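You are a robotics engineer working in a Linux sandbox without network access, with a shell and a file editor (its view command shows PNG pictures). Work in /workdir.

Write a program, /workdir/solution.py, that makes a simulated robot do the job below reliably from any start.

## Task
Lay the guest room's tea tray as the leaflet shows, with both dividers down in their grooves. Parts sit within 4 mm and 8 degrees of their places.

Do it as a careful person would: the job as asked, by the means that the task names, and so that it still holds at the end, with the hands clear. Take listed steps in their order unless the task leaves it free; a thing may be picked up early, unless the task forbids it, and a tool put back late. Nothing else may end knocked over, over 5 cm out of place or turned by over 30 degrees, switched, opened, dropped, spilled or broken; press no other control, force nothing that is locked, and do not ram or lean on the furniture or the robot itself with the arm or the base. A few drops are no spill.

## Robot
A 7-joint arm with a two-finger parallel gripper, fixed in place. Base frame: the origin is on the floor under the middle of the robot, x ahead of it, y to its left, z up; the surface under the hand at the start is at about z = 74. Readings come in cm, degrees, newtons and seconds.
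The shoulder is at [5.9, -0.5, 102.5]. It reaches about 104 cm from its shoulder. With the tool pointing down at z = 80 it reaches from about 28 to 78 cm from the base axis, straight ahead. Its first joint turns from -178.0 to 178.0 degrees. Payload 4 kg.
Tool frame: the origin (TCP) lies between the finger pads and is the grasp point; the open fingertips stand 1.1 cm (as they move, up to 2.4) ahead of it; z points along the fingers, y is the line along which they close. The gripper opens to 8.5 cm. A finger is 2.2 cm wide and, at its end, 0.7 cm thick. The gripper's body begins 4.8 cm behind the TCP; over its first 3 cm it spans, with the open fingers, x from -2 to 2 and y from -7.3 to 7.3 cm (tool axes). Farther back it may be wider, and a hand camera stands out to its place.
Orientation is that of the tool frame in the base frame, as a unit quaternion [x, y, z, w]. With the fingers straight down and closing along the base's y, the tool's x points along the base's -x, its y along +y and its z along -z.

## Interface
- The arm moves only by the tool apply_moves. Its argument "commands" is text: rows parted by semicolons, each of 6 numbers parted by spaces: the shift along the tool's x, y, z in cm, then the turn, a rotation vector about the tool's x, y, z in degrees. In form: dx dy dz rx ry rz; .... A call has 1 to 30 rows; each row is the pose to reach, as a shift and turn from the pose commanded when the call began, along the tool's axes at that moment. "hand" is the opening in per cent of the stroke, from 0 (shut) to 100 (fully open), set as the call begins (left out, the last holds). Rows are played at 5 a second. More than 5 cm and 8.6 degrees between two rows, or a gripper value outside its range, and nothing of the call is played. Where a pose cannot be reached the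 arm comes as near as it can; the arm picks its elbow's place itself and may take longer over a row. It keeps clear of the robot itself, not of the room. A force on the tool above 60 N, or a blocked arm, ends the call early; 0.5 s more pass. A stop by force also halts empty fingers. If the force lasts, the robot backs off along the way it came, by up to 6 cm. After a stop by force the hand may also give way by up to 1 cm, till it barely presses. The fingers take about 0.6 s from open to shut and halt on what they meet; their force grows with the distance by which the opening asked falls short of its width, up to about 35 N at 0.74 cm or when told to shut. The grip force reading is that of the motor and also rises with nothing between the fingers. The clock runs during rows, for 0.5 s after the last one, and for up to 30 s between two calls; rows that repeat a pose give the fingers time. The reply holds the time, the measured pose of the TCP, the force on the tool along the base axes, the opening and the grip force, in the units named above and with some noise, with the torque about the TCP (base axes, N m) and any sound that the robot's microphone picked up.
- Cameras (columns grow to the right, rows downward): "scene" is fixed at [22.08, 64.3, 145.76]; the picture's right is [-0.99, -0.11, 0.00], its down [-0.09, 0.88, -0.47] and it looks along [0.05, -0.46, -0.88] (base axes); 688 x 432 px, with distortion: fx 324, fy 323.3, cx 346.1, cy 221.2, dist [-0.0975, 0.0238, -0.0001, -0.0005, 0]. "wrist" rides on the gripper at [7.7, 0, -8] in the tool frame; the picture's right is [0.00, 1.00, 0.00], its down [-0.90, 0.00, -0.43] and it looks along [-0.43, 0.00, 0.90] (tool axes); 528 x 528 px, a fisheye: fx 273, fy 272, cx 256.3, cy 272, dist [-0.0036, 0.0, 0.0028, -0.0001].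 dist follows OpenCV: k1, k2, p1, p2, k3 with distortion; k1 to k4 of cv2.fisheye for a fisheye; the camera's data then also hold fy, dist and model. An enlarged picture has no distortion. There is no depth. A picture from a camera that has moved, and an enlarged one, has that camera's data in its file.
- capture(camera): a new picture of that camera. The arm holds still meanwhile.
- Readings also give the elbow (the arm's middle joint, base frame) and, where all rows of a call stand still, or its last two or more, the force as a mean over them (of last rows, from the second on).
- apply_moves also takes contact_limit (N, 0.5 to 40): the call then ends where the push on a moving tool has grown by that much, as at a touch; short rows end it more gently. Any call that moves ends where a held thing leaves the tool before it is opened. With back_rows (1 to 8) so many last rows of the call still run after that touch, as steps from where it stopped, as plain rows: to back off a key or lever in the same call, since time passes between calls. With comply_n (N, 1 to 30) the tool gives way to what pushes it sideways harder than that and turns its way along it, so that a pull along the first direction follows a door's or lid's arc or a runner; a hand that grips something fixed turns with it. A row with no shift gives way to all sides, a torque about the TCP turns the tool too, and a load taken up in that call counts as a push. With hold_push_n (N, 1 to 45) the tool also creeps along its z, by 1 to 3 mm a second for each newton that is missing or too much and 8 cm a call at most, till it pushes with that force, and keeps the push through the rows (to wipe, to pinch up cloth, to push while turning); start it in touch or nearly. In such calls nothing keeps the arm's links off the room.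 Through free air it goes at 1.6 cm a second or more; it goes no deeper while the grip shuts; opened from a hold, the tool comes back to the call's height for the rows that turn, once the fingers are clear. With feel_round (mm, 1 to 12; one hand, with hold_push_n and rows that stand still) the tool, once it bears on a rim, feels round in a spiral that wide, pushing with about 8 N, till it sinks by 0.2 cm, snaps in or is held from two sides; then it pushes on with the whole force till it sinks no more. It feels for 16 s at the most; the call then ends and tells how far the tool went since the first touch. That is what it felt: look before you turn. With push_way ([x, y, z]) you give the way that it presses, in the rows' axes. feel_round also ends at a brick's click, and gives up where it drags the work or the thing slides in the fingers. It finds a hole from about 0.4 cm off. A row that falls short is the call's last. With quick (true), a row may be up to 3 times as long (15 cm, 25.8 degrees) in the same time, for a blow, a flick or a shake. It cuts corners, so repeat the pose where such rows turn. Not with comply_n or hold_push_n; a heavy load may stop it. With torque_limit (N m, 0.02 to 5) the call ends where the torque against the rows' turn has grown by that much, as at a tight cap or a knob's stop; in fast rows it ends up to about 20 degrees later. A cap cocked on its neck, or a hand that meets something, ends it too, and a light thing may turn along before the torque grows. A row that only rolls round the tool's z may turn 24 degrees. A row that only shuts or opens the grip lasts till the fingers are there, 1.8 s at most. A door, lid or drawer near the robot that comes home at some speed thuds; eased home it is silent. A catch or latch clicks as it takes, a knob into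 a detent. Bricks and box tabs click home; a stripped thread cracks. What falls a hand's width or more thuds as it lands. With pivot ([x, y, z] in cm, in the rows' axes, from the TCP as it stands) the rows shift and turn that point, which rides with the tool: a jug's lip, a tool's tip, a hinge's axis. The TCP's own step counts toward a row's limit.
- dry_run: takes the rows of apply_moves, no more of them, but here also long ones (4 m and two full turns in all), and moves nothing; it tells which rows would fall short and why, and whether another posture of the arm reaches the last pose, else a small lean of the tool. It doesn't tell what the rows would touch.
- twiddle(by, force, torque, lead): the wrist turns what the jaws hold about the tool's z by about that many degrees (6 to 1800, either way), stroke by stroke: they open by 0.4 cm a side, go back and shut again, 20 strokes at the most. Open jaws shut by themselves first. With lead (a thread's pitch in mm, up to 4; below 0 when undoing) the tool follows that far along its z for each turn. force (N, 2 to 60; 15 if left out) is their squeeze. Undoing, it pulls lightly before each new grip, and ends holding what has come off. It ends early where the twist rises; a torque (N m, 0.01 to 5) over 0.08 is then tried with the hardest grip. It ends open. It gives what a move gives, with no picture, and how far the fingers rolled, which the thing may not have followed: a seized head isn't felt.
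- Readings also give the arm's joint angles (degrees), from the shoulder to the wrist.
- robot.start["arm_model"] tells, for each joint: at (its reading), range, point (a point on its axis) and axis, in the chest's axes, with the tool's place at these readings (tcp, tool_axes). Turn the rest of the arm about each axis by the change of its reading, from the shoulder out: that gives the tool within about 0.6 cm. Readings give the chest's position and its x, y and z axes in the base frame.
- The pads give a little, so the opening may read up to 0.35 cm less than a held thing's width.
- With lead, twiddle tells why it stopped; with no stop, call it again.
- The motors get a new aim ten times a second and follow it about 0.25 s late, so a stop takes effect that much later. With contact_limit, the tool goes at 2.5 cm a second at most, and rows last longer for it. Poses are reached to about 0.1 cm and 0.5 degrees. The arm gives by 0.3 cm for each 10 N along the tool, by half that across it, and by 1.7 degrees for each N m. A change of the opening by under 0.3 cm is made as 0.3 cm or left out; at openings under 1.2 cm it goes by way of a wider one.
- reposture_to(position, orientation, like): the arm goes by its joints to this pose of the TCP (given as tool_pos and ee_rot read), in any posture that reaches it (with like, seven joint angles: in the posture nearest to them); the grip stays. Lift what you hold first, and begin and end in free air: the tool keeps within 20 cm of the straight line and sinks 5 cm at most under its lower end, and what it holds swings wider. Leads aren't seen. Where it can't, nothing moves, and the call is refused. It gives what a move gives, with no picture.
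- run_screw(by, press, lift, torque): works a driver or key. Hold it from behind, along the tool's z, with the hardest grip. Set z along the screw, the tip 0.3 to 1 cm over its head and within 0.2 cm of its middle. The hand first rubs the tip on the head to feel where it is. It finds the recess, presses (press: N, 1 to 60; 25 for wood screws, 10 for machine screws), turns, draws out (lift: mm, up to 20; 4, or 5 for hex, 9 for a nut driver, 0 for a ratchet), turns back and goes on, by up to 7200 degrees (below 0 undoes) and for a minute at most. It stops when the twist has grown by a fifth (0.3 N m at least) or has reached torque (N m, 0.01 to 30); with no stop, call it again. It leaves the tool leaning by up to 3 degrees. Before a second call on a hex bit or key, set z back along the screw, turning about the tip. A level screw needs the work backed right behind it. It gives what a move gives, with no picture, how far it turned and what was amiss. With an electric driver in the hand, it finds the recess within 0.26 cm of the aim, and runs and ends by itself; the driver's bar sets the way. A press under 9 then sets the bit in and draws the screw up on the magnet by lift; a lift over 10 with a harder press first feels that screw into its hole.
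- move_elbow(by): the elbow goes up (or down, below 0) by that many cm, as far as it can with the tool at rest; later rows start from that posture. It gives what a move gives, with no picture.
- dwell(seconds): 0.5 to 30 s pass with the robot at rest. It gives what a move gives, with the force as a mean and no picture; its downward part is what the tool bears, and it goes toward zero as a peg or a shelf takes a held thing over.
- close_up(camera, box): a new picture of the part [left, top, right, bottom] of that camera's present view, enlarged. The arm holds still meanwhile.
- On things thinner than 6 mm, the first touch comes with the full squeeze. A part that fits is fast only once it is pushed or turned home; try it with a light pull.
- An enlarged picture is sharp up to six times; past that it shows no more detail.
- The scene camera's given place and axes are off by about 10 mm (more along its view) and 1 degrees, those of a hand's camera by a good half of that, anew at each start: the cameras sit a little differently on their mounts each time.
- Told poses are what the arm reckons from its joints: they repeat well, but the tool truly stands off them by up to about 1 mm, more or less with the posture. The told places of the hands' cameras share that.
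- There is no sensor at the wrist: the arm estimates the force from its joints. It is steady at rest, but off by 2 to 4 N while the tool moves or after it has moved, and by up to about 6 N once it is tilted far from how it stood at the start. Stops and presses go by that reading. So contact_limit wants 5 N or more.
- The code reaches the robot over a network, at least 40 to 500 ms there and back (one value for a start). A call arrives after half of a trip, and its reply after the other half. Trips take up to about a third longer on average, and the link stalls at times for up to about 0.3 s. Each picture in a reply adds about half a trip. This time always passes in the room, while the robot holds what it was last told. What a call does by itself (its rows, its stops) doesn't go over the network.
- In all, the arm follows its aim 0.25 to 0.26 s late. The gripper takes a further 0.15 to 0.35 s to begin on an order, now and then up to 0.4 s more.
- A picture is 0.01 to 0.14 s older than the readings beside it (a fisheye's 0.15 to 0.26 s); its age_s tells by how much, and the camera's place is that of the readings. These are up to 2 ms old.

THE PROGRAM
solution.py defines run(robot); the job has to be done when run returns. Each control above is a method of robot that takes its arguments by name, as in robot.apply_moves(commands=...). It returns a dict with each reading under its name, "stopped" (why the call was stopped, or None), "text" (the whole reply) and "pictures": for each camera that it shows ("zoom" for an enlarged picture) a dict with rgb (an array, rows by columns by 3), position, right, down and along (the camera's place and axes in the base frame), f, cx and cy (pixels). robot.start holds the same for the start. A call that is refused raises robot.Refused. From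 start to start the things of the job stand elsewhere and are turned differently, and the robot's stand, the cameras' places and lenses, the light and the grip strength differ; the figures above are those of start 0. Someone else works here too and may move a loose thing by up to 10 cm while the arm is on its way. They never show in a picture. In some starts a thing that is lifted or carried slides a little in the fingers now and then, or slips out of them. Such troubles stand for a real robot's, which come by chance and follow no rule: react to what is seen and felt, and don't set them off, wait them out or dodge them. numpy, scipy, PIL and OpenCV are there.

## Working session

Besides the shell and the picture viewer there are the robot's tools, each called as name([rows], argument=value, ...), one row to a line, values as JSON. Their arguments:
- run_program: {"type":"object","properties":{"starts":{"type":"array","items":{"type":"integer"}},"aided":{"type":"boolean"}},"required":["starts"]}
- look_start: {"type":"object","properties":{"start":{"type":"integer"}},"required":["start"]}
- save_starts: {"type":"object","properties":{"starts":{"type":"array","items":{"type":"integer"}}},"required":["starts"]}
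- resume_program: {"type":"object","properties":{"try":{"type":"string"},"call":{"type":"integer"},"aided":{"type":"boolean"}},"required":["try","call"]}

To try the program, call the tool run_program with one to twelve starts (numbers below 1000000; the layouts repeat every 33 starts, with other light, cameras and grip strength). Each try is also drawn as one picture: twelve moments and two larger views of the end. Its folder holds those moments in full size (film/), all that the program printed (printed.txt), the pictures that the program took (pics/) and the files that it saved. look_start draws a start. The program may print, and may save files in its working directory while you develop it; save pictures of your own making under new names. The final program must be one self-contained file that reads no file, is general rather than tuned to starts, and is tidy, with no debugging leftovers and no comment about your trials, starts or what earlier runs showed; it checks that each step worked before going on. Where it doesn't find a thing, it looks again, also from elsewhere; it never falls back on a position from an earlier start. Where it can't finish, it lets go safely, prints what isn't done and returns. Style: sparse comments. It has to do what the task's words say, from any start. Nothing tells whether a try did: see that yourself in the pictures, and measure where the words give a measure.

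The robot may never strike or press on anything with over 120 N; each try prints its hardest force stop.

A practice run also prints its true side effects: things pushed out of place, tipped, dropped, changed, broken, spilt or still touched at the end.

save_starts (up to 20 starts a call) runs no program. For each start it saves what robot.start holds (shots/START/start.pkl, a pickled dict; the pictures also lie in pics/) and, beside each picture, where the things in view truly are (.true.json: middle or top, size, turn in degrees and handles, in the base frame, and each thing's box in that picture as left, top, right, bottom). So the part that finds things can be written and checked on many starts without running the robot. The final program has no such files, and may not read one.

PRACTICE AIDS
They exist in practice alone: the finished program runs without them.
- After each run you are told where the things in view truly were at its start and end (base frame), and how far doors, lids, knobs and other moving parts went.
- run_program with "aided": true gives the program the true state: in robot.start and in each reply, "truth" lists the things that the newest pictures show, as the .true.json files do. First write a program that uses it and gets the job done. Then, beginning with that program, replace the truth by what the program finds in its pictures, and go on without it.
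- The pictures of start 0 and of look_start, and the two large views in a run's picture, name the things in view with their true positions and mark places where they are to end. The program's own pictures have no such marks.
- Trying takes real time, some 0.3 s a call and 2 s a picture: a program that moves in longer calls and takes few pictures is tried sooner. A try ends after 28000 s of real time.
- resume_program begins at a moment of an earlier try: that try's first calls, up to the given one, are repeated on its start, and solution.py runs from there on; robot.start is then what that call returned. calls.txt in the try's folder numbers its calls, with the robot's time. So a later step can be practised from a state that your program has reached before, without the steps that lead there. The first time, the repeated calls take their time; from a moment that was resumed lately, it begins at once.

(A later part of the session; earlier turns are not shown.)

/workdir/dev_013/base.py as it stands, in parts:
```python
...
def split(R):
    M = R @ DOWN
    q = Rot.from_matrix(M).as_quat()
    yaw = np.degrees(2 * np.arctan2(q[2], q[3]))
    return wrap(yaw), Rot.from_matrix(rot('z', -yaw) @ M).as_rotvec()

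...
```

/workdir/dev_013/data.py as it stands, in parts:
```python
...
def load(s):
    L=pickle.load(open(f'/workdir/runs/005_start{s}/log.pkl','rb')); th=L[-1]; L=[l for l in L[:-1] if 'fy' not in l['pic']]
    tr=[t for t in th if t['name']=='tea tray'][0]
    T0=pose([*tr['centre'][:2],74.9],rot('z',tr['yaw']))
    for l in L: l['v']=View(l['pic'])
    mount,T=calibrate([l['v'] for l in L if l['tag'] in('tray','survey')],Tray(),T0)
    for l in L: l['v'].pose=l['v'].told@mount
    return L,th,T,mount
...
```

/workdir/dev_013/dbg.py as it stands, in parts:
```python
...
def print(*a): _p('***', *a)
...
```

View /tmp/a.png

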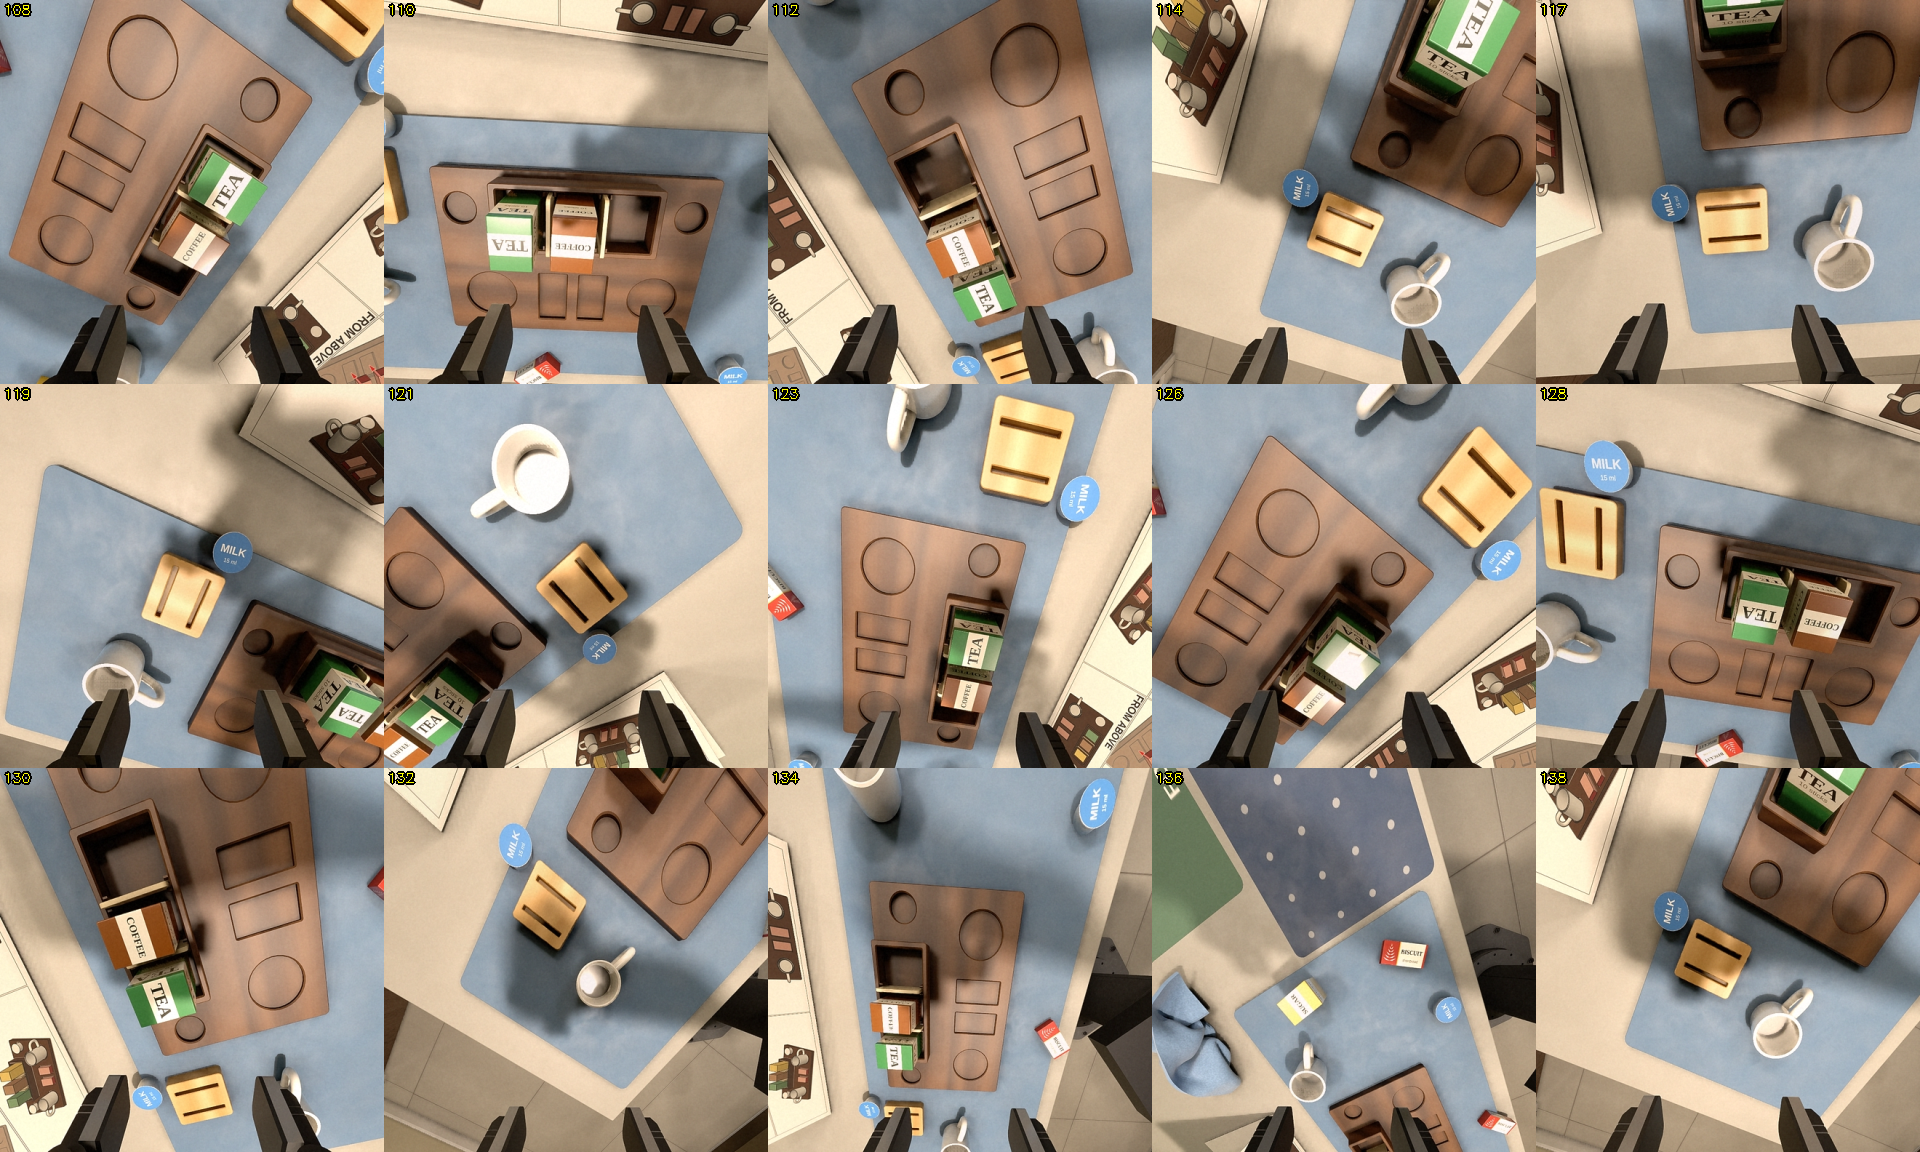

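```bash
cd /workdir; awk '$1>=25 && $1<=275' runs/013_start3/trace.txt | grep -v -E 'inhand|lined|INSPECT.*OK' | cut -c1-175 | head -70; echo; awk '$1>=250' runs/013_start14/trace.txt | cut -c1-175 | head -40; echo; awk '$1>=60 && $1<=170' runs/013_start11/trace.txt | cut -c1-175; python3 - <<'E'
import pickle,glob,numpy as np
for f in sorted(glob.glob('/workdir/runs/01[023]*/log.pkl')):
    L=pickle.load(open(f,'rb')); K=[k for k,(n,a,r) in enumerate(L) if 'joint angles' in r]; J=np.array([L[k][2]['joint angles'] for k in K])
    neg=[k for k,j in zip(K,J) if j[5]<0]; short=[k for k in K if 'out of reach' in L[k][2].get('text','')]
    print(f.split('/')[-2],'min',J.min(0).round().astype(int),'max',J.max(0).round().astype(int),'flip',neg[:1],neg[-1:],'short',short[:4])
E
```

```text
 25    54 *** drops {np.str_('tea'): np.float64(0.46368802980086854), np.str_('coffee'): np.float64(0.7918582927037771), np.str_('cup'): np.float64(0.7403097361418755)}
 30    64  lowered -0.09 [0.04 -0.05 1.16 | -0.1 -0.3 0.3] [1.4, -0.7, 0.4]
 38    76  plan divider cost 1/0 w 5.6 gap 0.90 lean 0 0 twist 66 90 to [2.60 5.80 4.50 | 0.0 0.0 180.0] 0.0s
 41    83  refit divider [-24.40 7.54 3.11 | -2.0 -1.7 -178.6] 0.83/65
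 49    99  lowered 0.05 [-0.03 -0.07 1.45 | -0.1 -0.0 0.2] [0.1, 0.5, 0.3]
 57   112  plan tea carton cost 0/0 w 4.6 gap 0.90 lean 0 0 twist 72 83 to [-5.20 5.80 6.40 | 0.0 0.0 180.0] 0.2s
 60   116  refit tea carton [33.67 -3.22 4.41 | -0.0 -0.0 128.5] 0.94/177
 65   127 *** dropped tea [13.19 1.50 10.72 | 0.2 -0.0 155.6]
 67   129 *** tea carton: the tea carton slipped out
 74   142  search tea carton [21.99 0.13 1.71 | 111.8 90.0 112.2] 0.90 0.88 3.1s
 76   148  plan none 0.1s
 76   148  plan tea carton cost 139/25 w 4.6 gap 0.90 lean 0 0 twist -71 51 to [-32.96 -11.53 1.72 | -81.1 90.0 98.9] 8.8s
 79   161  refit tea carton [22.06 0.12 1.70 | 139.8 90.0 140.2] 0.85/118
 88   182  lowered -0.02 [0.01 0.10 0.02 | -0.1 -0.2 0.1] [1.6, -2.5, -0.8]
 92   188  plan tea carton cost 97/6 w 4.6 gap 0.90 lean 38 52 twist 35 107 to [-5.20 5.80 6.40 | 0.0 0.0 180.0] 0.1s
 95   193  refit tea carton [-33.17 -11.49 1.62 | -113.4 89.8 66.7] 0.91/159
105   213  lowered -0.10 [0.06 0.02 -0.11 | -0.2 0.1 -0.0] [1.2, -0.6, -2.1]
111   224  INSPECT tea carton BAD [0.29 -0.18 -0.00 | 0.0 0.0 179.2] 0.85/331 tray [0.02 0.01 0.01 | -0.0 0.0 0.0] 0.91/526
113   228  plan tea carton cost 0/0 w 4.6 gap 0.90 lean 0 0 twist -98 -97 to [-5.20 5.80 6.40 | 0.0 0.0 180.0] 0.0s
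116   236  refit tea carton [-4.92 5.62 6.40 | -0.0 0.0 179.1] 0.90/138
124   252  lowered 0.03 [0.01 0.01 0.03 | 0.1 0.0 0.1] [0.9, 0.1, 3.3]
132   265  plan coffee carton cost 3/0 w 4.6 gap 0.90 lean 0 0 twist -13 -92 to [0.00 5.80 6.40 | 0.0 0.0 0.0] 0.2s
135   271  refit coffee carton [-33.48 -1.31 4.23 | 0.1 -0.1 112.3] 0.95/177
140   283 *** dropped coffee [-3.72 5.02 17.90 | 0.4 0.1 12.3]
142   285 *** coffee carton: the coffee carton slipped out
149   298  search coffee carton None False 20.2s
155   331  search coffee carton [-23.84 8.18 3.45 | 27.6 81.2 118.3] 0.53 0.71 8.3s
157   343  refit coffee carton None 0.40/118
157   343 *** coffee carton: something has been moved
164   356  search coffee carton [-10.54 7.47 3.20 | 167.3 90.0 168.5] 0.57 0.54 20.9s
166   380  refit coffee carton None 0.41/91
166   380 *** coffee carton: something has been moved
173   393  search coffee carton [-7.73 22.50 3.78 | -177.7 -2.6 86.8] 0.51 0.57 17.7s
175   413  plan none 0.0s
175   413  plan none 0.2s
175   413 *** coffee carton: the coffee carton cannot be taken where it lies
182   426  search coffee carton [-20.31 7.05 3.71 | 2.3 -90.0 87.2] 0.63 0.94 15.9s
184   445  refit coffee carton None 0.18/118
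184   445 *** coffee carton: something has been moved
191   458  search coffee carton None False 15.4s
197   482  search coffee carton [-22.95 7.55 4.24 | 94.3 1.4 179.8] 0.52 0.69 8.7s
199   495  refit coffee carton None 0.42/131
199   495 *** coffee carton: something has been moved
206   508  search coffee carton [-13.62 4.23 5.90 | 180.0 0.0 178.7] 0.52 0.66 21.9s
208   533  refit coffee carton None 0.33/52
208   533 *** coffee carton: something has been moved
215   546  search coffee carton None False 16.0s
221   570  search coffee carton [-7.70 4.57 6.40 | -0.0 -0.0 -176.7] 0.56 0.70 8.5s
223   581  plan sugar carton cost 2/0 w 4.6 gap 0.90 lean 0 0 twist 42 93 to [5.20 5.80 6.40 | 0.0 0.0 180.0] 0.1s
226   588  refit sugar carton [25.30 -4.34 4.40 | -0.0 -0.0 105.9] 0.94/176
234   605  lowered -0.03 [0.03 -0.04 -0.03 | -0.1 0.1 -0.2] [3.6, -2.1, 0.6]
242   620  plan milk pot cost 9/0 w 3.8 gap 0.90 lean 8 8 twist 67 62 to [-12.40 5.80 2.05 | 0.0 0.0 20.0] 1.7s
245   625  refit milk pot [-37.78 5.04 1.26 | 0.0 -0.0 45.0] 0.91/81
249   636 *** left milk pot: the arm stopped short with its load
251   641    STOP stopped in row 9: the force on the tool changed by as much a [1.8, -0.7, 1.0] 18.2 3.81
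255   649  plan milk pot cost 9/0 w 3.8 gap 0.90 lean 8 8 twist 67 62 to [-12.40 5.80 2.05 | 0.0 0.0 20.0] 1.7s
258   655  refit milk pot [-37.81 4.75 1.25 | 0.0 -0.0 45.3] 0.89/82
262   665 *** left milk pot: the arm stopped short with its load
264   671    STOP stopped in row 8: the force on the tool changed by as much a [2.1, -1.7, 0.1] 18.6 3.81
268   678  plan milk pot cost 9/0 w 3.8 gap 0.90 lean 8 8 twist 67 62 to [-12.40 5.80 2.05 | 0.0 0.0 20.0] 1.8s
271   684  refit milk pot [-37.74 4.35 1.26 | 0.0 -0.0 45.7] 0.92/81
275   695 *** left milk pot: the arm stopped short with its load

250   469  refit cup [-27.23 0.04 3.19 | -0.0 0.0 -8.1] 0.89/195
253   475  picked open 5.6 force 18.4 inhand [-0.04 0.00 -0.03 | -0.1 -0.1 -0.1]
255   481 *** dropped cup [-15.55 -3.14 7.53 | -0.1 -0.4 -122.8]
257   483 *** left cup: the cup slipped out
264   496  search cup [-17.41 -2.93 3.20 | 90.0 -65.0 -176.6] 0.56 0.94 12.7s
266   512  plan cup cost 109/4 w 5.7 gap 0.90 lean 37 60 twist -26 -115 to [-9.80 -4.80 4.30 | 0.0 0.0 180.0] 0.0s
268   518 *** left cup: the arm stopped short: out of reach
271   523  plan cup cost 116/23 w 5.7 gap 0.90 lean 30 60 twist -8 69 to [-9.80 -4.80 4.30 | 0.0 0.0 180.0] 0.0s
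274   529  refit cup None 0.26/193
274   529 *** left cup: the cup is no longer there
281   544  search cup [-17.10 -3.11 3.20 | 90.0 25.0 166.1] 0.55 0.90 14.6s
283   561  plan none 0.0s
283   561  plan cup cost 139/27 w 5.7 gap 0.90 lean 5 5 twist -27 -51 to [27.00 -9.55 3.21 | 90.0 25.0 89.9] 1.5s
286   569  refit cup None 0.23/194
286   569 *** left cup: the cup is no longer there
293   584  search cup [-17.32 -2.84 3.20 | 90.0 37.0 -174.4] 0.57 0.92 14.2s
295   601  plan cup cost 117/20 w 5.7 gap 0.90 lean 33 60 twist -15 -103 to [-9.80 -4.80 4.30 | 0.0 0.0 180.0] 0.0s
297   607 *** left cup: the arm stopped short: out of reach
300   612  plan cup cost 117/20 w 5.7 gap 0.90 lean 33 60 twist -18 -103 to [-9.80 -4.80 4.30 | 0.0 0.0 180.0] 0.1s
302   618 *** left cup: the arm stopped short: out of reach
305   622  plan cup cost 110/11 w 5.7 gap 0.90 lean 30 60 twist -7 69 to [-9.80 -4.80 4.30 | 0.0 0.0 180.0] 0.0s
308   628  refit cup None 0.32/206
308   628 *** left cup: the cup is no longer there
315   643  search cup [-17.31 -2.85 3.20 | 90.0 40.0 -174.7] 0.57 0.92 12.4s
317   659  plan cup cost 4/0 w 5.7 gap 0.90 lean 0 0 twist 28 -75 to [9.80 -4.80 4.30 | 0.0 0.0 0.0] 0.0s
320   663  refit cup [26.67 6.92 3.20 | 0.0 -0.0 91.3] 0.81/203
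323   669  picked open 5.57 force 18.3 inhand [0.03 0.00 -0.02 | -0.4 -0.1 0.0]
325   673  inhand [0.01 -0.00 0.05 | -0.4 0.0 -0.1] 0.73 F 19.2 0.7s
326   675  lined [-0.00 -0.02 -0.01 | 0.1 0.0 -0.2] tray [-0.04 0.01 0.00 | -0.0 -0.0 -0.0] 0.70/112
328   679  lowered 0.07 [-0.02 0.07 0.07 | 0.1 0.1 -0.3] [-1.6, -0.6, 1.0]
334   688  INSPECT right cup OK [-0.08 0.08 -0.00 | 0.0 -0.0 -0.1] 0.78/98 tray [-0.07 -0.03 0.00 | -0.0 -0.0 -0.0] 0.88/238
340   698 review tray [-0.02 0.01 0.00 | -0.0 -0.0 -0.0] 0.83/1164
340   698 *** Not done: left cup

 60   122  refit tea carton [32.42 -1.35 4.39 | -0.0 -0.0 96.9] 0.93/158
 63   127  picked open 3.36 force 6.1 inhand [0.00 -0.03 0.01 | -0.2 -0.2 -0.0]
 65   134 *** dropped tea [3.15 4.20 14.12 | -0.1 0.0 161.7]
 67   136 *** tea carton: the tea carton slipped out
 74   151  search tea carton [3.47 18.42 2.37 | 105.7 -0.9 -0.7] 0.92 0.86 7.4s
 76   161  plan none 0.1s
 76   161  plan tea carton cost 167/16 w 3.4 gap 0.90 lean 46 60 twist 7 -47 to [-24.98 -5.50 4.39 | 0.0 -0.0 -45.1] 0.5s
 79   168  refit tea carton [3.47 18.40 2.39 | 105.8 -0.8 -0.7] 0.86/102
 81   170    STOP stopped in row 6: the force on the tool changed by as much a [1.8, -0.7, 1.5] 0.1 5.19
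 82   172 *** tea carton: the tea carton was not caught
 89   189  search tea carton [3.45 18.41 2.39 | 104.4 -0.6 -0.7] 0.88 0.82 6.7s
 91   198  plan none 0.1s
 91   198  plan tea carton cost 236/16 w 3.4 gap 0.90 lean 45 60 twist 7 -47 to [-24.98 -5.50 4.39 | 0.0 -0.0 -45.1] 0.6s
 94   205  refit tea carton [3.46 18.39 2.39 | 105.5 -0.7 -0.7] 0.86/102
 96   206    STOP stopped in row 7: the force on the tool changed by as much a [2.9, 0.6, 3.7] 0.1 5.19
 97   209 *** tea carton: the tea carton was not caught
104   226  search tea carton [3.48 18.38 2.39 | 104.8 -0.9 -0.7] 0.87 0.81 6.4s
106   235  plan none 0.1s
106   235  plan tea carton cost 307/16 w 3.4 gap 0.90 lean 46 60 twist 7 -47 to [-24.98 -5.50 4.39 | 0.0 -0.0 -45.1] 0.6s
109   242  refit tea carton [3.47 18.36 2.39 | 105.4 -0.8 -0.6] 0.84/102
111   243    STOP stopped in row 7: the force on the tool changed by as much a [0.8, -1.7, 1.9] 0.1 5.19
112   246 *** tea carton: the tea carton was not caught
119   263  search tea carton [3.47 18.36 2.34 | 105.2 -0.8 -0.8] 0.87 0.82 6.7s
121   272  plan none 0.1s
121   272  plan tea carton cost 144/26 w 3.4 gap 0.90 lean 15 0 twist 5 82 to [33.03 0.46 2.29 | 90.0 -0.0 44.9] 6.2s
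124   284  refit tea carton [3.47 18.37 2.38 | 105.4 -0.8 -0.8] 0.87/102
127   289  picked open 3.36 force 6.4 inhand [0.00 0.03 -0.01 | 0.1 -0.1 -0.2]
130   298  inhand [0.08 -0.04 -0.00 | -1.7 0.0 2.3] 0.82 F 6.6 0.4s
132   300  inhand [0.08 -0.02 -0.01 | -1.6 0.3 3.2] 0.82 F 6.6 0.1s
133   302  lined [-0.04 0.01 0.01 | -0.3 0.2 0.0] tray [0.01 -0.01 0.00 | 0.0 0.0 -0.0] 0.90/369
135   306  lowered 0.04 [0.01 0.05 -0.02 | 0.2 -0.2 0.2] [1.6, -2.8, 1.9]
139   311  plan tea carton cost 105/11 w 3.4 gap 0.90 lean 52 37 twist -76 -4 to [-5.20 5.80 6.40 | 0.0 0.0 180.0] 0.3s
143   322  refit tea carton [32.85 0.39 2.26 | 90.5 -0.2 45.0] 0.91/74
146   327  picked open 3.36 force 6.2 inhand [0.00 -0.01 -0.02 | -0.1 -0.2 -0.1]
149   336  inhand [0.03 0.15 0.01 | 0.9 0.0 -0.4] 0.78 F 6.3 0.4s
150   337  lined [0.04 -0.01 0.01 | 0.2 -0.1 -0.2] tray [-0.06 -0.04 0.00 | 0.0 0.0 0.0] 0.84/128
152   344  lowered -0.11 [0.03 0.08 0.19 | -0.1 -0.2 0.2] [1.5, -1.5, 0.8]
158   355  INSPECT tea carton OK [-0.08 0.13 -0.05 | 0.1 0.0 -178.7] 0.91/303 tray [0.02 -0.01 0.01 | -0.0 0.0 0.0] 0.89/492
160   358  plan coffee carton cost 1/0 w 4.6 gap 0.90 lean 0 0 twist 66 93 to [0.00 5.80 6.40 | 0.0 0.0 180.0] 0.2s
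163   363  refit coffee carton [-33.27 -11.99 4.39 | -0.0 0.0 -166.7] 0.89/177
166   368  picked open 4.56 force 5.7 inhand [-0.00 0.00 0.04 | -0.2 0.2 -0.0]
168   372 *** dropped coffee [-22.21 -5.99 8.13 | -0.2 -0.1 -170.8]
170   374 *** coffee carton: the coffee carton slipped out
010_start12 min [   5   16  -23   25  -34   37 -122] max [ 99  72  48 107  19 100 141] flip [] [] short []
010_start13 min [ -43   13  -75   23  -15   36 -135] max [ 80  72  24 114  38  95 146] flip [] [] short []
010_start2 min [   4   -4  -33   43  -34   30 -115] max [ 98  58  51 130  25  91 137] flip [] [] short []
010_start4 min [ -49    0  -96   42   -3   27 -146] max [ 65  67 -12 127  57  95 131] flip [] [] short []
010_start5 min [ -28    6  -73   22  -31   24 -149] max [103  76  45 129  62 108 141] flip [] [] short []
010_start6 min [  13    4   -1   36  -58  -24 -107] max [101  69  65 128  11  95 140] flip [163] [169] short []
010_start7 min [   4   10  -32   22  -29   17 -125] max [ 85  72  43 115  21  97 144] flip [] [] short []
010_start8 min [  18   14    0   29  -54   34 -110] max [ 91  73  69 117   0 106 142] flip [] [] short []
012_start0 min [  -8   -2  -46   37  -32   30 -133] max [ 80  69  36 128  38  90 142] flip [] [] short []
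012_start1 min [  -2    4  -29   34  -43   22 -108] max [ 96  62  67 127  19  96 140] flip [] [] short []
012_start10 min [  12   16   -2   24  -58   40 -119] max [100  77  74 106   1 101 139] flip [] [] short []
012_start11 min [  10    3  -12   36  -41   24 -113] max [ 94  60  63 124   6  97 136] flip [] [] short []
012_start14 min [ -43    9  -92   30  -12   23 -142] max [ 71  69  16 124  47  95 135] flip [] [] short []
012_start15 min [ -34    7  -60   30  -10   24 -131] max [ 67  69  13 124  39  93 155] flip [] [] short []
012_start3 min [  10    3  -15   34  -53    9 -105] max [110  72  69 124  13  98 141] flip [] [] short []
013_start0 min [  -8   -2  -59   34  -36   29 -133] max [ 96  75  51 129  48 111 142] flip [] [] short []
013_start1 min [ -32    4 -123   20 -125 -118 -108] max [ 99  86  65 131  17 110 176] flip [149] [360] short [152, 158, 160, 161]
013_start11 min [ -20    3  -33   36  -66  -28 -113] max [100  71  80 125  18  99 147] flip [78] [154] short []
013_start14 min [ -43    9  -92   16  -19   23 -142] max [101  76  26 125  74 118 135] flip [] [] short [268, 269, 275, 297]
013_start3 min [  17    3  -19   18  -55   34 -105] max [106  79  76 124  17 113 142] flip [] [] short []
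013_start7 min [   4   10  -32   22  -48   17 -124] max [ 93  82  50 115  21 103 144] flip [] [] short []
```

```bash
cd /workdir; ls; ls dev; wc -l dev/p*.py; cat dev/build.sh; ls runs | tail -30; ls /tmp/*.py
```

```text
__pycache__
dev
dev_010
dev_013
pics
runs
shots
solution.py
start0
base.py
build.sh
cal_all.py
data.py
dbg.py
e1.py
e2.py
e3.py
e4.py
fit0.py
gather.py
lib.py
offline.py
old
p1_geometry.py
p2_shapes.py
p3_vision.py
p4_arm.py
p5_room.py
p6_plan.py
p7_task.py
pics.py
replay.py
util.py
x1.py
x2.py
x3.py
  125 dev/p1_geometry.py
  294 dev/p2_shapes.py
  352 dev/p3_vision.py
  151 dev/p4_arm.py
  377 dev/p5_room.py
  148 dev/p6_plan.py
  218 dev/p7_task.py
    6 dev/pics.py
 1671 total
#!/bin/bash
cd /workdir; cat dev/p[0-9]_*.py > solution.py
[ "$1" = final ] || cat dev/dbg.py >> solution.py
[ -n "$2" ] && cat $2 >> solution.py
python3 -m py_compile solution.py && wc -l solution.py
009_start5
009_start6
009_start7
009_start8
009_start9
010_start12
010_start13
010_start2
010_start4
010_start5
010_start6
010_start7
010_start8
010_start9
011_start12
011_start2
011_start6
012_start0
012_start1
012_start10
012_start11
012_start14
012_start15
012_start3
013_start0
013_start1
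013_start11
013_start14
013_start3
013_start7
/tmp/c1.py
/tmp/c2.py
/tmp/c3.py
/tmp/c4.py
/tmp/calls.py
/tmp/cl.py
/tmp/cups.py
/tmp/ed.py
/tmp/f1.py
/tmp/f2.py
/tmp/fake.py
/tmp/gr.py
/tmp/gr2.py
/tmp/h.py
/tmp/lp.py
/tmp/m.py
/tmp/m2.py
/tmp/r.py
/tmp/reg.py
/tmp/t.py
/tmp/t10.py
/tmp/t11.py
/tmp/t12.py
/tmp/t13.py
/tmp/t2.py
/tmp/t3.py
/tmp/t7.py
/tmp/t8.py
/tmp/t9.py
/tmp/v.py
/tmp/v2.py
```

```bash
cd /workdir; cat dev/p1_*.py dev/p2_*.py
```

```text
"""Lays the guest room's tea tray as its leaflet shows. Lengths are in cm, angles in degrees."""
import collections
import contextlib
import functools
import itertools

import cv2
import numpy as np
from scipy.spatial.transform import Rotation

ALONG, ACROSS, UP = np.eye(3)
NONE = np.zeros(3)
DOWN = np.diag([1., -1., -1.])


# ---------------------------------------------------------------- geometry

def rot(axis, angle):
    return Rotation.from_euler(axis, angle, degrees=True).as_matrix()


def turn(vector):
    return Rotation.from_rotvec(vector, degrees=True).as_matrix()


def turn_of(R):
    return Rotation.from_matrix(R).as_rotvec(degrees=True)


def pose(p=(0, 0, 0), R=np.eye(3)):
    T = np.eye(4)
    T[:3, :3], T[:3, 3] = R, p
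    return T


def inv(T):
    return pose(-T[:3, :3].T @ T[:3, 3], T[:3, :3].T)


def apply(T, points):
    return np.asarray(points, float) @ T[:3, :3].T + T[:3, 3]


def nudged(T, step):
    """T shifted and turned about its own origin, along the outer axes."""
    return pose(T[:3, 3] + step[:3], turn(step[3:]) @ T[:3, :3])


def raised(T, height):
    return pose(height * UP) @ T


def norm(v):
    return np.linalg.norm(v, axis=-1)


def unit(v):
    return v / (norm(v)[..., None] + 1e-9)


def wrap(angle):
    return (angle + 180) % 360 - 180


def angle_between(a, b):
    return np.degrees(np.arccos(np.clip(unit(a) @ unit(b), -1, 1)))


def spread(low, high, step):
    return np.linspace(low, high, int(np.ceil((high - low) / step - 1e-6)) + 1)


def grid(*axes):
    return np.stack(np.meshgrid(*axes, indexing='ij'), -1).reshape(-1, len(axes))


class Solid:
    """A box with rounded upright edges; a full rounding makes it a cylinder."""

    def __init__(self, centre, size, rounding=0., R=np.eye(3)):
        self.pose, self.half, self.rounding = pose(centre, R), np.array(size) / 2, rounding

    def at(self, T):
        T = T @ self.pose
        return Solid(T[:3, 3], 2 * self.half, self.rounding, T[:3, :3])

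    def distance(self, points):
        q = np.abs((points - self.pose[:3, 3]) @ self.pose[:3, :3]) - self.half
        x, y, z = q[..., 0] + self.rounding, q[..., 1] + self.rounding, q[..., 2]
        side = np.hypot(np.maximum(x, 0), np.maximum(y, 0)) + np.minimum(np.maximum(x, y), 0) - self.rounding
        return np.hypot(np.maximum(side, 0), np.maximum(z, 0)) + np.minimum(np.maximum(side, z), 0)

    def surface(self, step):
        points = grid(*[spread(-h, h, step) for h in self.half])
        points = points[(np.abs(points) > self.half - 1e-6).any(1)]
        if self.rounding:
            core = np.clip(points[:, :2], self.rounding - self.half[:2], self.half[:2] - self.rounding)
            out = points[:, :2] - core
            points[:, :2] = core + unit(out) * np.minimum(norm(out), self.rounding)[:, None]
        return apply(self.pose, points)

    def hides(self, points, eye, grow=0.):
        """Whether the solid lies between the points and the eye."""
        start = apply(inv(self.pose), points)
        ray = apply(inv(self.pose), eye) - start + 1e-9
        a, b = (-self.half - grow - start) / ray, (self.half + grow - start) / ray
        near, far = np.minimum(a, b).max(1).clip(0), np.maximum(a, b).min(1).clip(None, 1)
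        hit = near < far
        if self.rounding and hit.any():
            flat = ray[hit, :2]
            t = np.clip(-(start[hit, :2] * flat).sum(1) / (flat ** 2).sum(1), near[hit], far[hit])
            hit[hit] = self.distance(apply(self.pose, start[hit] + t[:, None] * ray[hit])) < grow + .001
        return hit


def placed(solids, T):
    return [solid.at(T) for solid in solids]


def clearance(points, solids):
    return min((solid.distance(points).min() for solid in solids), default=99.)


def near(solids, point, radius):
    return [solid for solid in solids if solid.distance(point) < radius]


# ---------------------------------------------------------------- what the things look like
# An edge sample is a row of five vectors: its point, its direction, the normals of the two faces
# that meet there, and the way from its brighter to its darker side (zero where that is open).

WHITE, GREEN, BROWN, YELLOW, RED, LID, WOOD, TRAY, BLUE = range(9)
# Hue, its tolerance, and the least and greatest saturation of each colour.
COLOURS = [(0, 360, -1, .17), (-148, 30, .2, 9), (-43, 28, .3, 9), (-85, 13, .16, 9), (-6, 15, .3, 9),
           (142, 25, .36, 9), (-68, 16, .21, 9), (-33, 25, .1, .6), (135, 30, .12, 9)]


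def edge_rows(*columns):
    return np.stack(np.broadcast_arrays(*[np.asarray(c, float) for c in columns]), -2)


def line(a, b, face, other, darker=NONE, step=.3, trim=.2):
    a, b = np.array(a, float), np.array(b, float)
    along = unit(b - a)
    return edge_rows(a + spread(trim, norm(b - a) - trim, step)[:, None] * along, along, face, other, darker)


def circle(radius, step=.3):
    angles = spread(0, 2 * np.pi, step / radius)[:-1]
    return np.stack([np.cos(angles), np.sin(angles), 0 * angles], 1)


def ring(centre, radius, face, wall=0, darker=0, step=.3):
    out = circle(radius, step)
    return edge_rows(centre + radius * out, np.cross(UP, out), face, wall * out if wall else face, darker * out)


def frame(centre, size, darker, step=.4, trim=.4):
    """The border of a level rectangle."""
    rows = []
    for axis, sign in itertools.product((0, 1), (-1, 1)):
        out, along = sign * np.eye(3)[axis], np.eye(3)[1 - axis] * size[1 - axis] / 2
        middle = centre + out * size[axis] / 2
        rows.append(line(middle - along, middle + along, UP, UP, darker * out, step, trim))
    return np.vstack(rows)


def box_edges(size, trim=.2):
    half, axes, rows = np.array(size) / 2, np.eye(3), []
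    for i, a, b in itertools.product(range(3), (-1, 1), (-1, 1)):
        if size[i] > 1:
            face, other = a * axes[i - 1], b * axes[i - 2]
            middle = (face + other) * half
            rows.append(line(middle - axes[i] * half, middle + axes[i] * half, face, other, trim=trim))
    return np.vstack(rows)


def box_skin(size, step=.55):
    half, points, normals = np.array(size) / 2, [], []
    for i, sign in itertools.product(range(3), (-1, 1)):
        face = grid(*[[sign * h] if k == i else spread(min(.3 - h, 0), max(h - .3, 0), step)
                      for k, h in enumerate(half)])
        points.append(face)
        normals.append(np.tile(sign * np.eye(3)[i], (len(face), 1)))
    return np.vstack(points), np.vstack(normals)


def band_edges(size, axis, limits, faces):
    """Both borders of a white band that crosses an axis of a box, on the given faces."""
    half, rows, across = np.array(size) / 2, [], np.eye(3)[axis]
    for face in np.array(faces, float):
        along = np.cross(face, across) * half
        for limit, sign in zip(limits, (-1, 1)):
            middle = face * half + limit * across
            rows.append(line(middle - along, middle + along, face, face, sign * across))
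    return np.vstack(rows)


# A way to take a thing: the fingers close along the axis on the point, which their tips pass by bite.
Hold = collections.namedtuple('Hold', 'axis width point bite cost aside', defaults=[0])


class Shape:
    """A thing's edges, colours and solids about its middle.

    Cones are rows of (r, z, r, z). Rests are the ways it can lie, each with the span of headings that
    look different; the first is the usual one. Alike are the turns that leave it the same. Rise is how far
    it has to move straight up to come free, sink how far it may slide home by its own weight, force the
    least grip that it wants, slack how far each finger opens to let it go, and cell the fineness with which
    it is searched for.
    """
    cones, is_round, handle = (), False, None
    rests = [(np.eye(3), 360)]
    alike = [np.eye(3), rot('z', 180)]
    rise, sink, force, slack, cell = 2., .45, 10, .45, .2

    def hull(self):
        return np.vstack([solid.surface(.6) for solid in self.solids])

    def levels(self):
        """One orientation for each side that it can lie on."""
        turns = [R @ alike for R, _ in self.rests for alike in self.alike]
        return list({tuple(R[2].round(2) + 0): R for R in turns}.values())

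    def outline(self, eye):
        sight = unit(eye - self.edges[:, 0])
        facing = np.maximum((self.edges[:, 2] * sight).sum(1), (self.edges[:, 3] * sight).sum(1))
        rows = [self.edges[facing > .18]]
        for r0, z0, r1, z1 in self.cones:
            seen_at = r0 + (r1 - r0) * (eye[2] - z0) / (z1 - z0)
            if abs(seen_at) < .7 * norm(eye[:2]):
                for sign in (-1, 1):
                    out = rot('z', sign * np.degrees(np.arccos(seen_at / norm(eye[:2])))) @ unit(eye * [1, 1, 0])
                    rows.append(line(r0 * out + z0 * UP, r1 * out + z1 * UP, NONE, NONE))
        rows = np.vstack(rows)
        for solid in self.solids[:1] if self.cones else self.solids:
            rows = rows[~solid.hides(rows[:, 0], eye, -.08)]
        return rows


class Carton(Shape):
    size = (3.4, 4.6, 8.8)
    rests = [(np.eye(3), 180), (rot('y', 90), 360), (rot('x', 90), 360), (rot('x', 180), 180)]
    holds = [Hold(axis, width, z * UP, bite, cost + extra + 12 * (1.4 - bite))
             for axis, width, cost in ((ACROSS, 4.6, 0), (ALONG, 3.4, 5))
             for z, extra in ((2, 0), (2.7, 10), (0, 15), (-2.3, 25)) for bite in (1.4, .9, .5)]
    rise, force = 5., 3

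    def __init__(self, name, colour):
        self.name, self.colour = name, colour
        sides = [(1, 0, 0), (-1, 0, 0), (0, 1, 0), (0, -1, 0)]
        self.edges = np.vstack([box_edges(self.size), band_edges(self.size, 2, (.6, 3.62), sides),
                                band_edges(self.size, 1, (-.92, .92), [UP])])
        self.skin, self.normals = box_skin(self.size)
        y, z = self.skin[:, 1], self.skin[:, 2]
        self.paint = np.where(((z > .6) & (z < 3.62)) | ((z > 4.3) & (np.abs(y) < .92)), WHITE, colour)
        self.solids = [Solid(NONE, self.size)]


class Biscuit(Shape):
    name, size, colour = 'biscuit carton', (6.2, 3., 1.8), RED
    rests = [(np.eye(3), 360), (rot('x', 90), 360), (rot('y', 90), 360)]
    alike = Shape.alike + [rot('x', 180), rot('y', 180)]
    # Its ends dent easily.
    holds = [Hold(axis, width, NONE, bite, cost + extra)
             for axis, width, cost in ((ACROSS, 3., 0), (UP, 1.8, 10), (ALONG, 6.2, 150))
             for bite, extra in ((.6, 0), (.4, 5), (.2, 10), (-.1, 30), (-.4, 60))]
    force, slack = 3, .2

    def __init__(self):
        self.edges = np.vstack([box_edges(self.size), band_edges(self.size, 0, (-.88, 2.75), [UP, (0, -1, 0)]),
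                                band_edges(self.size, 0, (-2.75, .88), [(0, 1, 0), -UP])])
        self.skin, self.normals = box_skin(self.size)
        x = self.skin[:, 0] * np.where(self.normals @ [0, 1, -1] > 0, -1, 1)
        self.paint = np.where((x > -.88) & (x < 2.75), WHITE, RED)
        self.solids = [Solid(NONE, self.size)]


class Divider(Shape):
    name, size, colour = 'divider', (.4, 5.6, 5.), WOOD
    rests = [(rot('y', 90), 180)]
    alike = Biscuit.alike
    holds = ([Hold(ACROSS, 5.6, end * z * UP, bite, cost)
              for end in (-1, 1) for z, bite, cost in ((.9, 1.4, 0), (1.4, 1, 15), (1.9, .6, 30))]
             + [Hold(ALONG, .4, NONE, bite, 40 - 20 * bite) for bite in (.5, -.2, -.9, -1.5)]
             # Lying flat, it is pinched between the corners of the fingertips.
             + [Hold(ACROSS, 5.6, z * UP, .15, 90, aside) for z in (-1.6, 1.6) for aside in (-1.1, 1.1)]
             + [Hold(UP, 5., NONE, .15, 100, aside) for aside in (-1.1, 1.1)])
    rise, sink = 5., 1.4

    def __init__(self):
        self.edges = box_edges(self.size, trim=.45)
        self.skin, self.normals = box_skin(self.size)
        self.paint = np.full(len(self.skin), WOOD)
        self.solids = [Solid(NONE, self.size[::-1], .4, rot('y', 90))]

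    def outline(self, eye):
        rows = [super().outline(eye)]
        for corner, sign in itertools.product(grid([0], [-2.4, 2.4], [-2.1, 2.1]), (-1, 1)):
            out = sign * unit(np.cross(ALONG, eye - corner))
            if (out * corner)[1:].min() > 0:
                rows.append(line(corner + .4 * out - .1 * ALONG, corner + .4 * out + .1 * ALONG, NONE, NONE, NONE, .07, 0))
        return np.vstack(rows)


class Pot(Shape):
    name, size, colour = 'milk pot', (3.8, 3.8, 2.5), LID
    cones, is_round = [(1.45, -1.25, 1.75, 1.1)], True
    rests = [(np.eye(3), 1), (rot('y', 80), 360), (rot('y', 180), 1)]
    alike = [rot('z', a) for a in range(0, 360, 20)]
    holds = [Hold(rot('z', a) @ ALONG, width, z * UP, bite, cost) for a in range(0, 180, 20)
             for width, z, bite, cost in ((3.8, 1.1, 1.7, 0), (3.8, 1.1, 1.2, 8), (3.8, 1.1, .6, 20), (3.1, -.5, .5, 50))]

    def __init__(self):
        self.edges = np.vstack([ring(1.3 * UP, 1.93, UP, 1, step=.2), ring(-1.25 * UP, 1.45, -UP, 1)])
        lid = np.vstack([r * circle(r, .45) for r in (.6, 1.2, 1.6)]) + 1.25 * UP
        out = circle(1.6, .6)
        self.skin = np.vstack([lid, 1.5 * out - .7 * UP, 1.65 * out + .4 * UP, out - 1.25 * UP])
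        self.normals = np.vstack([np.tile(UP, (len(lid), 1)), out, out, np.tile(-UP, (len(out), 1))])
        self.paint = np.where(np.arange(len(self.skin)) < len(lid), LID, WHITE)
        self.solids = [Solid(1.1 * UP, (3.8, 3.8, .3), 1.9), Solid(.4 * UP, (3.3, 3.3, 1.6), 1.65),
                       Solid(NONE, (2.9, 2.9, 2.5), 1.45)]


class Handle(Shape):
    """A cup's handle, in the cup's frame."""
    name, colour, thickness = 'handle', WHITE, .52

    def __init__(self, body):
        bend = np.radians(spread(-90, 90, 10))
        self.core = np.array([(x, 0, -1.56) for x in (3.2, 3.5, 3.8)]
                             + [(4.08 + 1.85 * np.cos(a), 0, .29 + 1.85 * np.sin(a)) for a in bend]
                             + [(x, 0, 2.14) for x in (3.8, 3.5, 3.2)])
        self.skin, self.body = self.core, body
        self.normals, self.paint = np.tile(UP, (len(self.skin), 1)), np.full(len(self.skin), WHITE)

    def outline(self, eye):
        sight = unit(eye - self.core[12])
        out = unit(np.cross(unit(np.gradient(self.core, axis=0)), sight))
        ahead = unit(ALONG - sight[0] * sight)
        fan = np.array([turn(sight * a) @ ahead for a in (-60, -30, 0, 30, 60)])
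        middles = np.vstack([self.core, self.core, np.tile(self.core[(self.core @ ahead).argmax()], (5, 1))])
        out = np.vstack([out, -out, fan])
        points = middles + self.thickness * out
        free = norm(np.cross(points[:, None] - self.core, sight)).min(1) > self.thickness - .06
        return edge_rows(points, np.cross(out, sight), NONE, NONE, NONE)[free & ~self.body.hides(points, eye, -.08)]


class Cup(Shape):
    """The handle points along x."""
    name, size, colour = 'cup', (5.7, 5.7, 6.4), WHITE
    cones = [(2.7, -2.6, 2.9, 3.2)]
    rests = [(np.eye(3), 360), (rot('x', 90) @ rot('z', -25), 360), (rot('x', 90) @ rot('z', 205), 360)]
    alike = [np.eye(3)]
    holds = [Hold(rot('z', a) @ ACROSS, 5.7, z * UP, bite, abs(a) / 4 + cost)
             for a in range(-60, 61, 15) for z, bite, cost in ((1.7, 1.6, 0), (2.2, 1.2, 12))]

    def __init__(self):
        self.edges = np.vstack([ring(3.2 * UP, 2.9, UP), ring(3.2 * UP, 2.54, UP, 0, -1),
                                ring(-2.95 * UP, 2.64, -UP, 1.8)])
        self.bottom = ring(-2.6 * UP, 2.35, UP, step=.4)
        self.solids = [Solid(.2 * UP, (5.6, 5.6, 6), 2.8), Solid(-2.9 * UP, (5.2, 5.2, .6), 2.6),
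                       Solid((4.2, 0, .29), (4.5, 4.7, 1.05), 2.2, rot('x', 90))]
        self.handle, out = Handle(self.solids[0]), circle(2.7, .6)
        self.skin = np.vstack([2.7 * out + 3.2 * UP, 2 * out + 3.2 * UP, out[::2] + 3.2 * UP, self.handle.skin])
        self.normals, self.paint = np.tile(UP, (len(self.skin), 1)), np.full(len(self.skin), WHITE)

    def outline(self, eye):
        at_rim = self.bottom[:, 0] + (eye - self.bottom[:, 0]) * 5.8 / max(eye[2] + 2.6, .1)
        return np.vstack([super().outline(eye), self.handle.outline(eye), self.bottom[norm(at_rim[:, :2]) < 2.4]])


class Rack(Shape):
    """The dividers' stand, about the middle of its underside."""
    name, size, colour = 'rack', (6.9, 7.4, 2), WOOD
    rests = [(np.eye(3), 180)]

    def __init__(self):
        self.edges = np.vstack([frame(2 * UP, (6.85, 7.3), 0)] + [frame((x, 0, 5.6), (.4, 5.6), 0) for x in (-1.8, 1.8)])
        self.skin = grid(spread(-3, 3, .6), spread(-3.2, 3.2, .8), [2.])
        self.normals, self.paint = np.tile(UP, (len(self.skin), 1)), np.full(len(self.skin), WOOD)
        self.solids = [Solid(UP, (6.9, 7.4, 2))]


class Tray(Shape):
    """Its origin is the middle of its underside; y points to the box. Its first two solids are floors."""
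    name, size, colour = 'tray', (30, 20, 1.5), TRAY
    cell = .6

    def __init__(self):
        rows = [frame((0, 0, 1.5), (29.85, 19.83), 1, .6, 1.),
                frame((0, 5.8, 4.95), (16.43, 6.85), 1), frame((0, 5.8, 4.95), (15.53, 6.11), -1)]
        for side in (-1, 1):
            rows += [ring((9.8 * side, -4.8, 1.5), 3.1, UP, 0, -1, .4),
                     ring((12.4 * side, 5.8, 1.5), 1.82, UP, 0, -1, .4),
                     frame((2.4 * side, -5, 1.5), (3.6, 6.8), -1)]
        self.edges = np.vstack(rows)
        self.skin = grid(spread(-14, 14, 2), spread(-9, 9, 2), [1.5])
        self.normals, self.paint = np.tile(UP, (len(self.skin), 1)), np.full(len(self.skin), TRAY)
        self.solids = [Solid((0, 0, .75), self.size), Solid((0, 5.8, 1), (16.5, 7, 2))]
        for side in (-1, 1):
            self.solids += [Solid((0, 5.8 + 3.2 * side, 2.5), (16.5, .6, 5)), Solid((7.95 * side, 5.8, 2.5), (.6, 7, 5))]


class Board(Shape):
    """Its origin is the middle of its top."""
    name, size = 'board', (78, 34, .9)

    def __init__(self):
        self.edges = frame(NONE, self.size, 0, 1., 3.)
        self.solids = [Solid(-.45 * UP, self.size)]


def offset(shape, T, goal):
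    """How far a thing is from a goal: the shift and the least turn."""
    turns = [norm(turn_of(T[:3, :3] @ R @ goal[:3, :3].T)) for R in shape.alike]
    return norm(T[:3, 3] - goal[:3, 3]), angle_between(T[:3, 2], goal[:3, 2]) if shape.is_round else min(turns)
```

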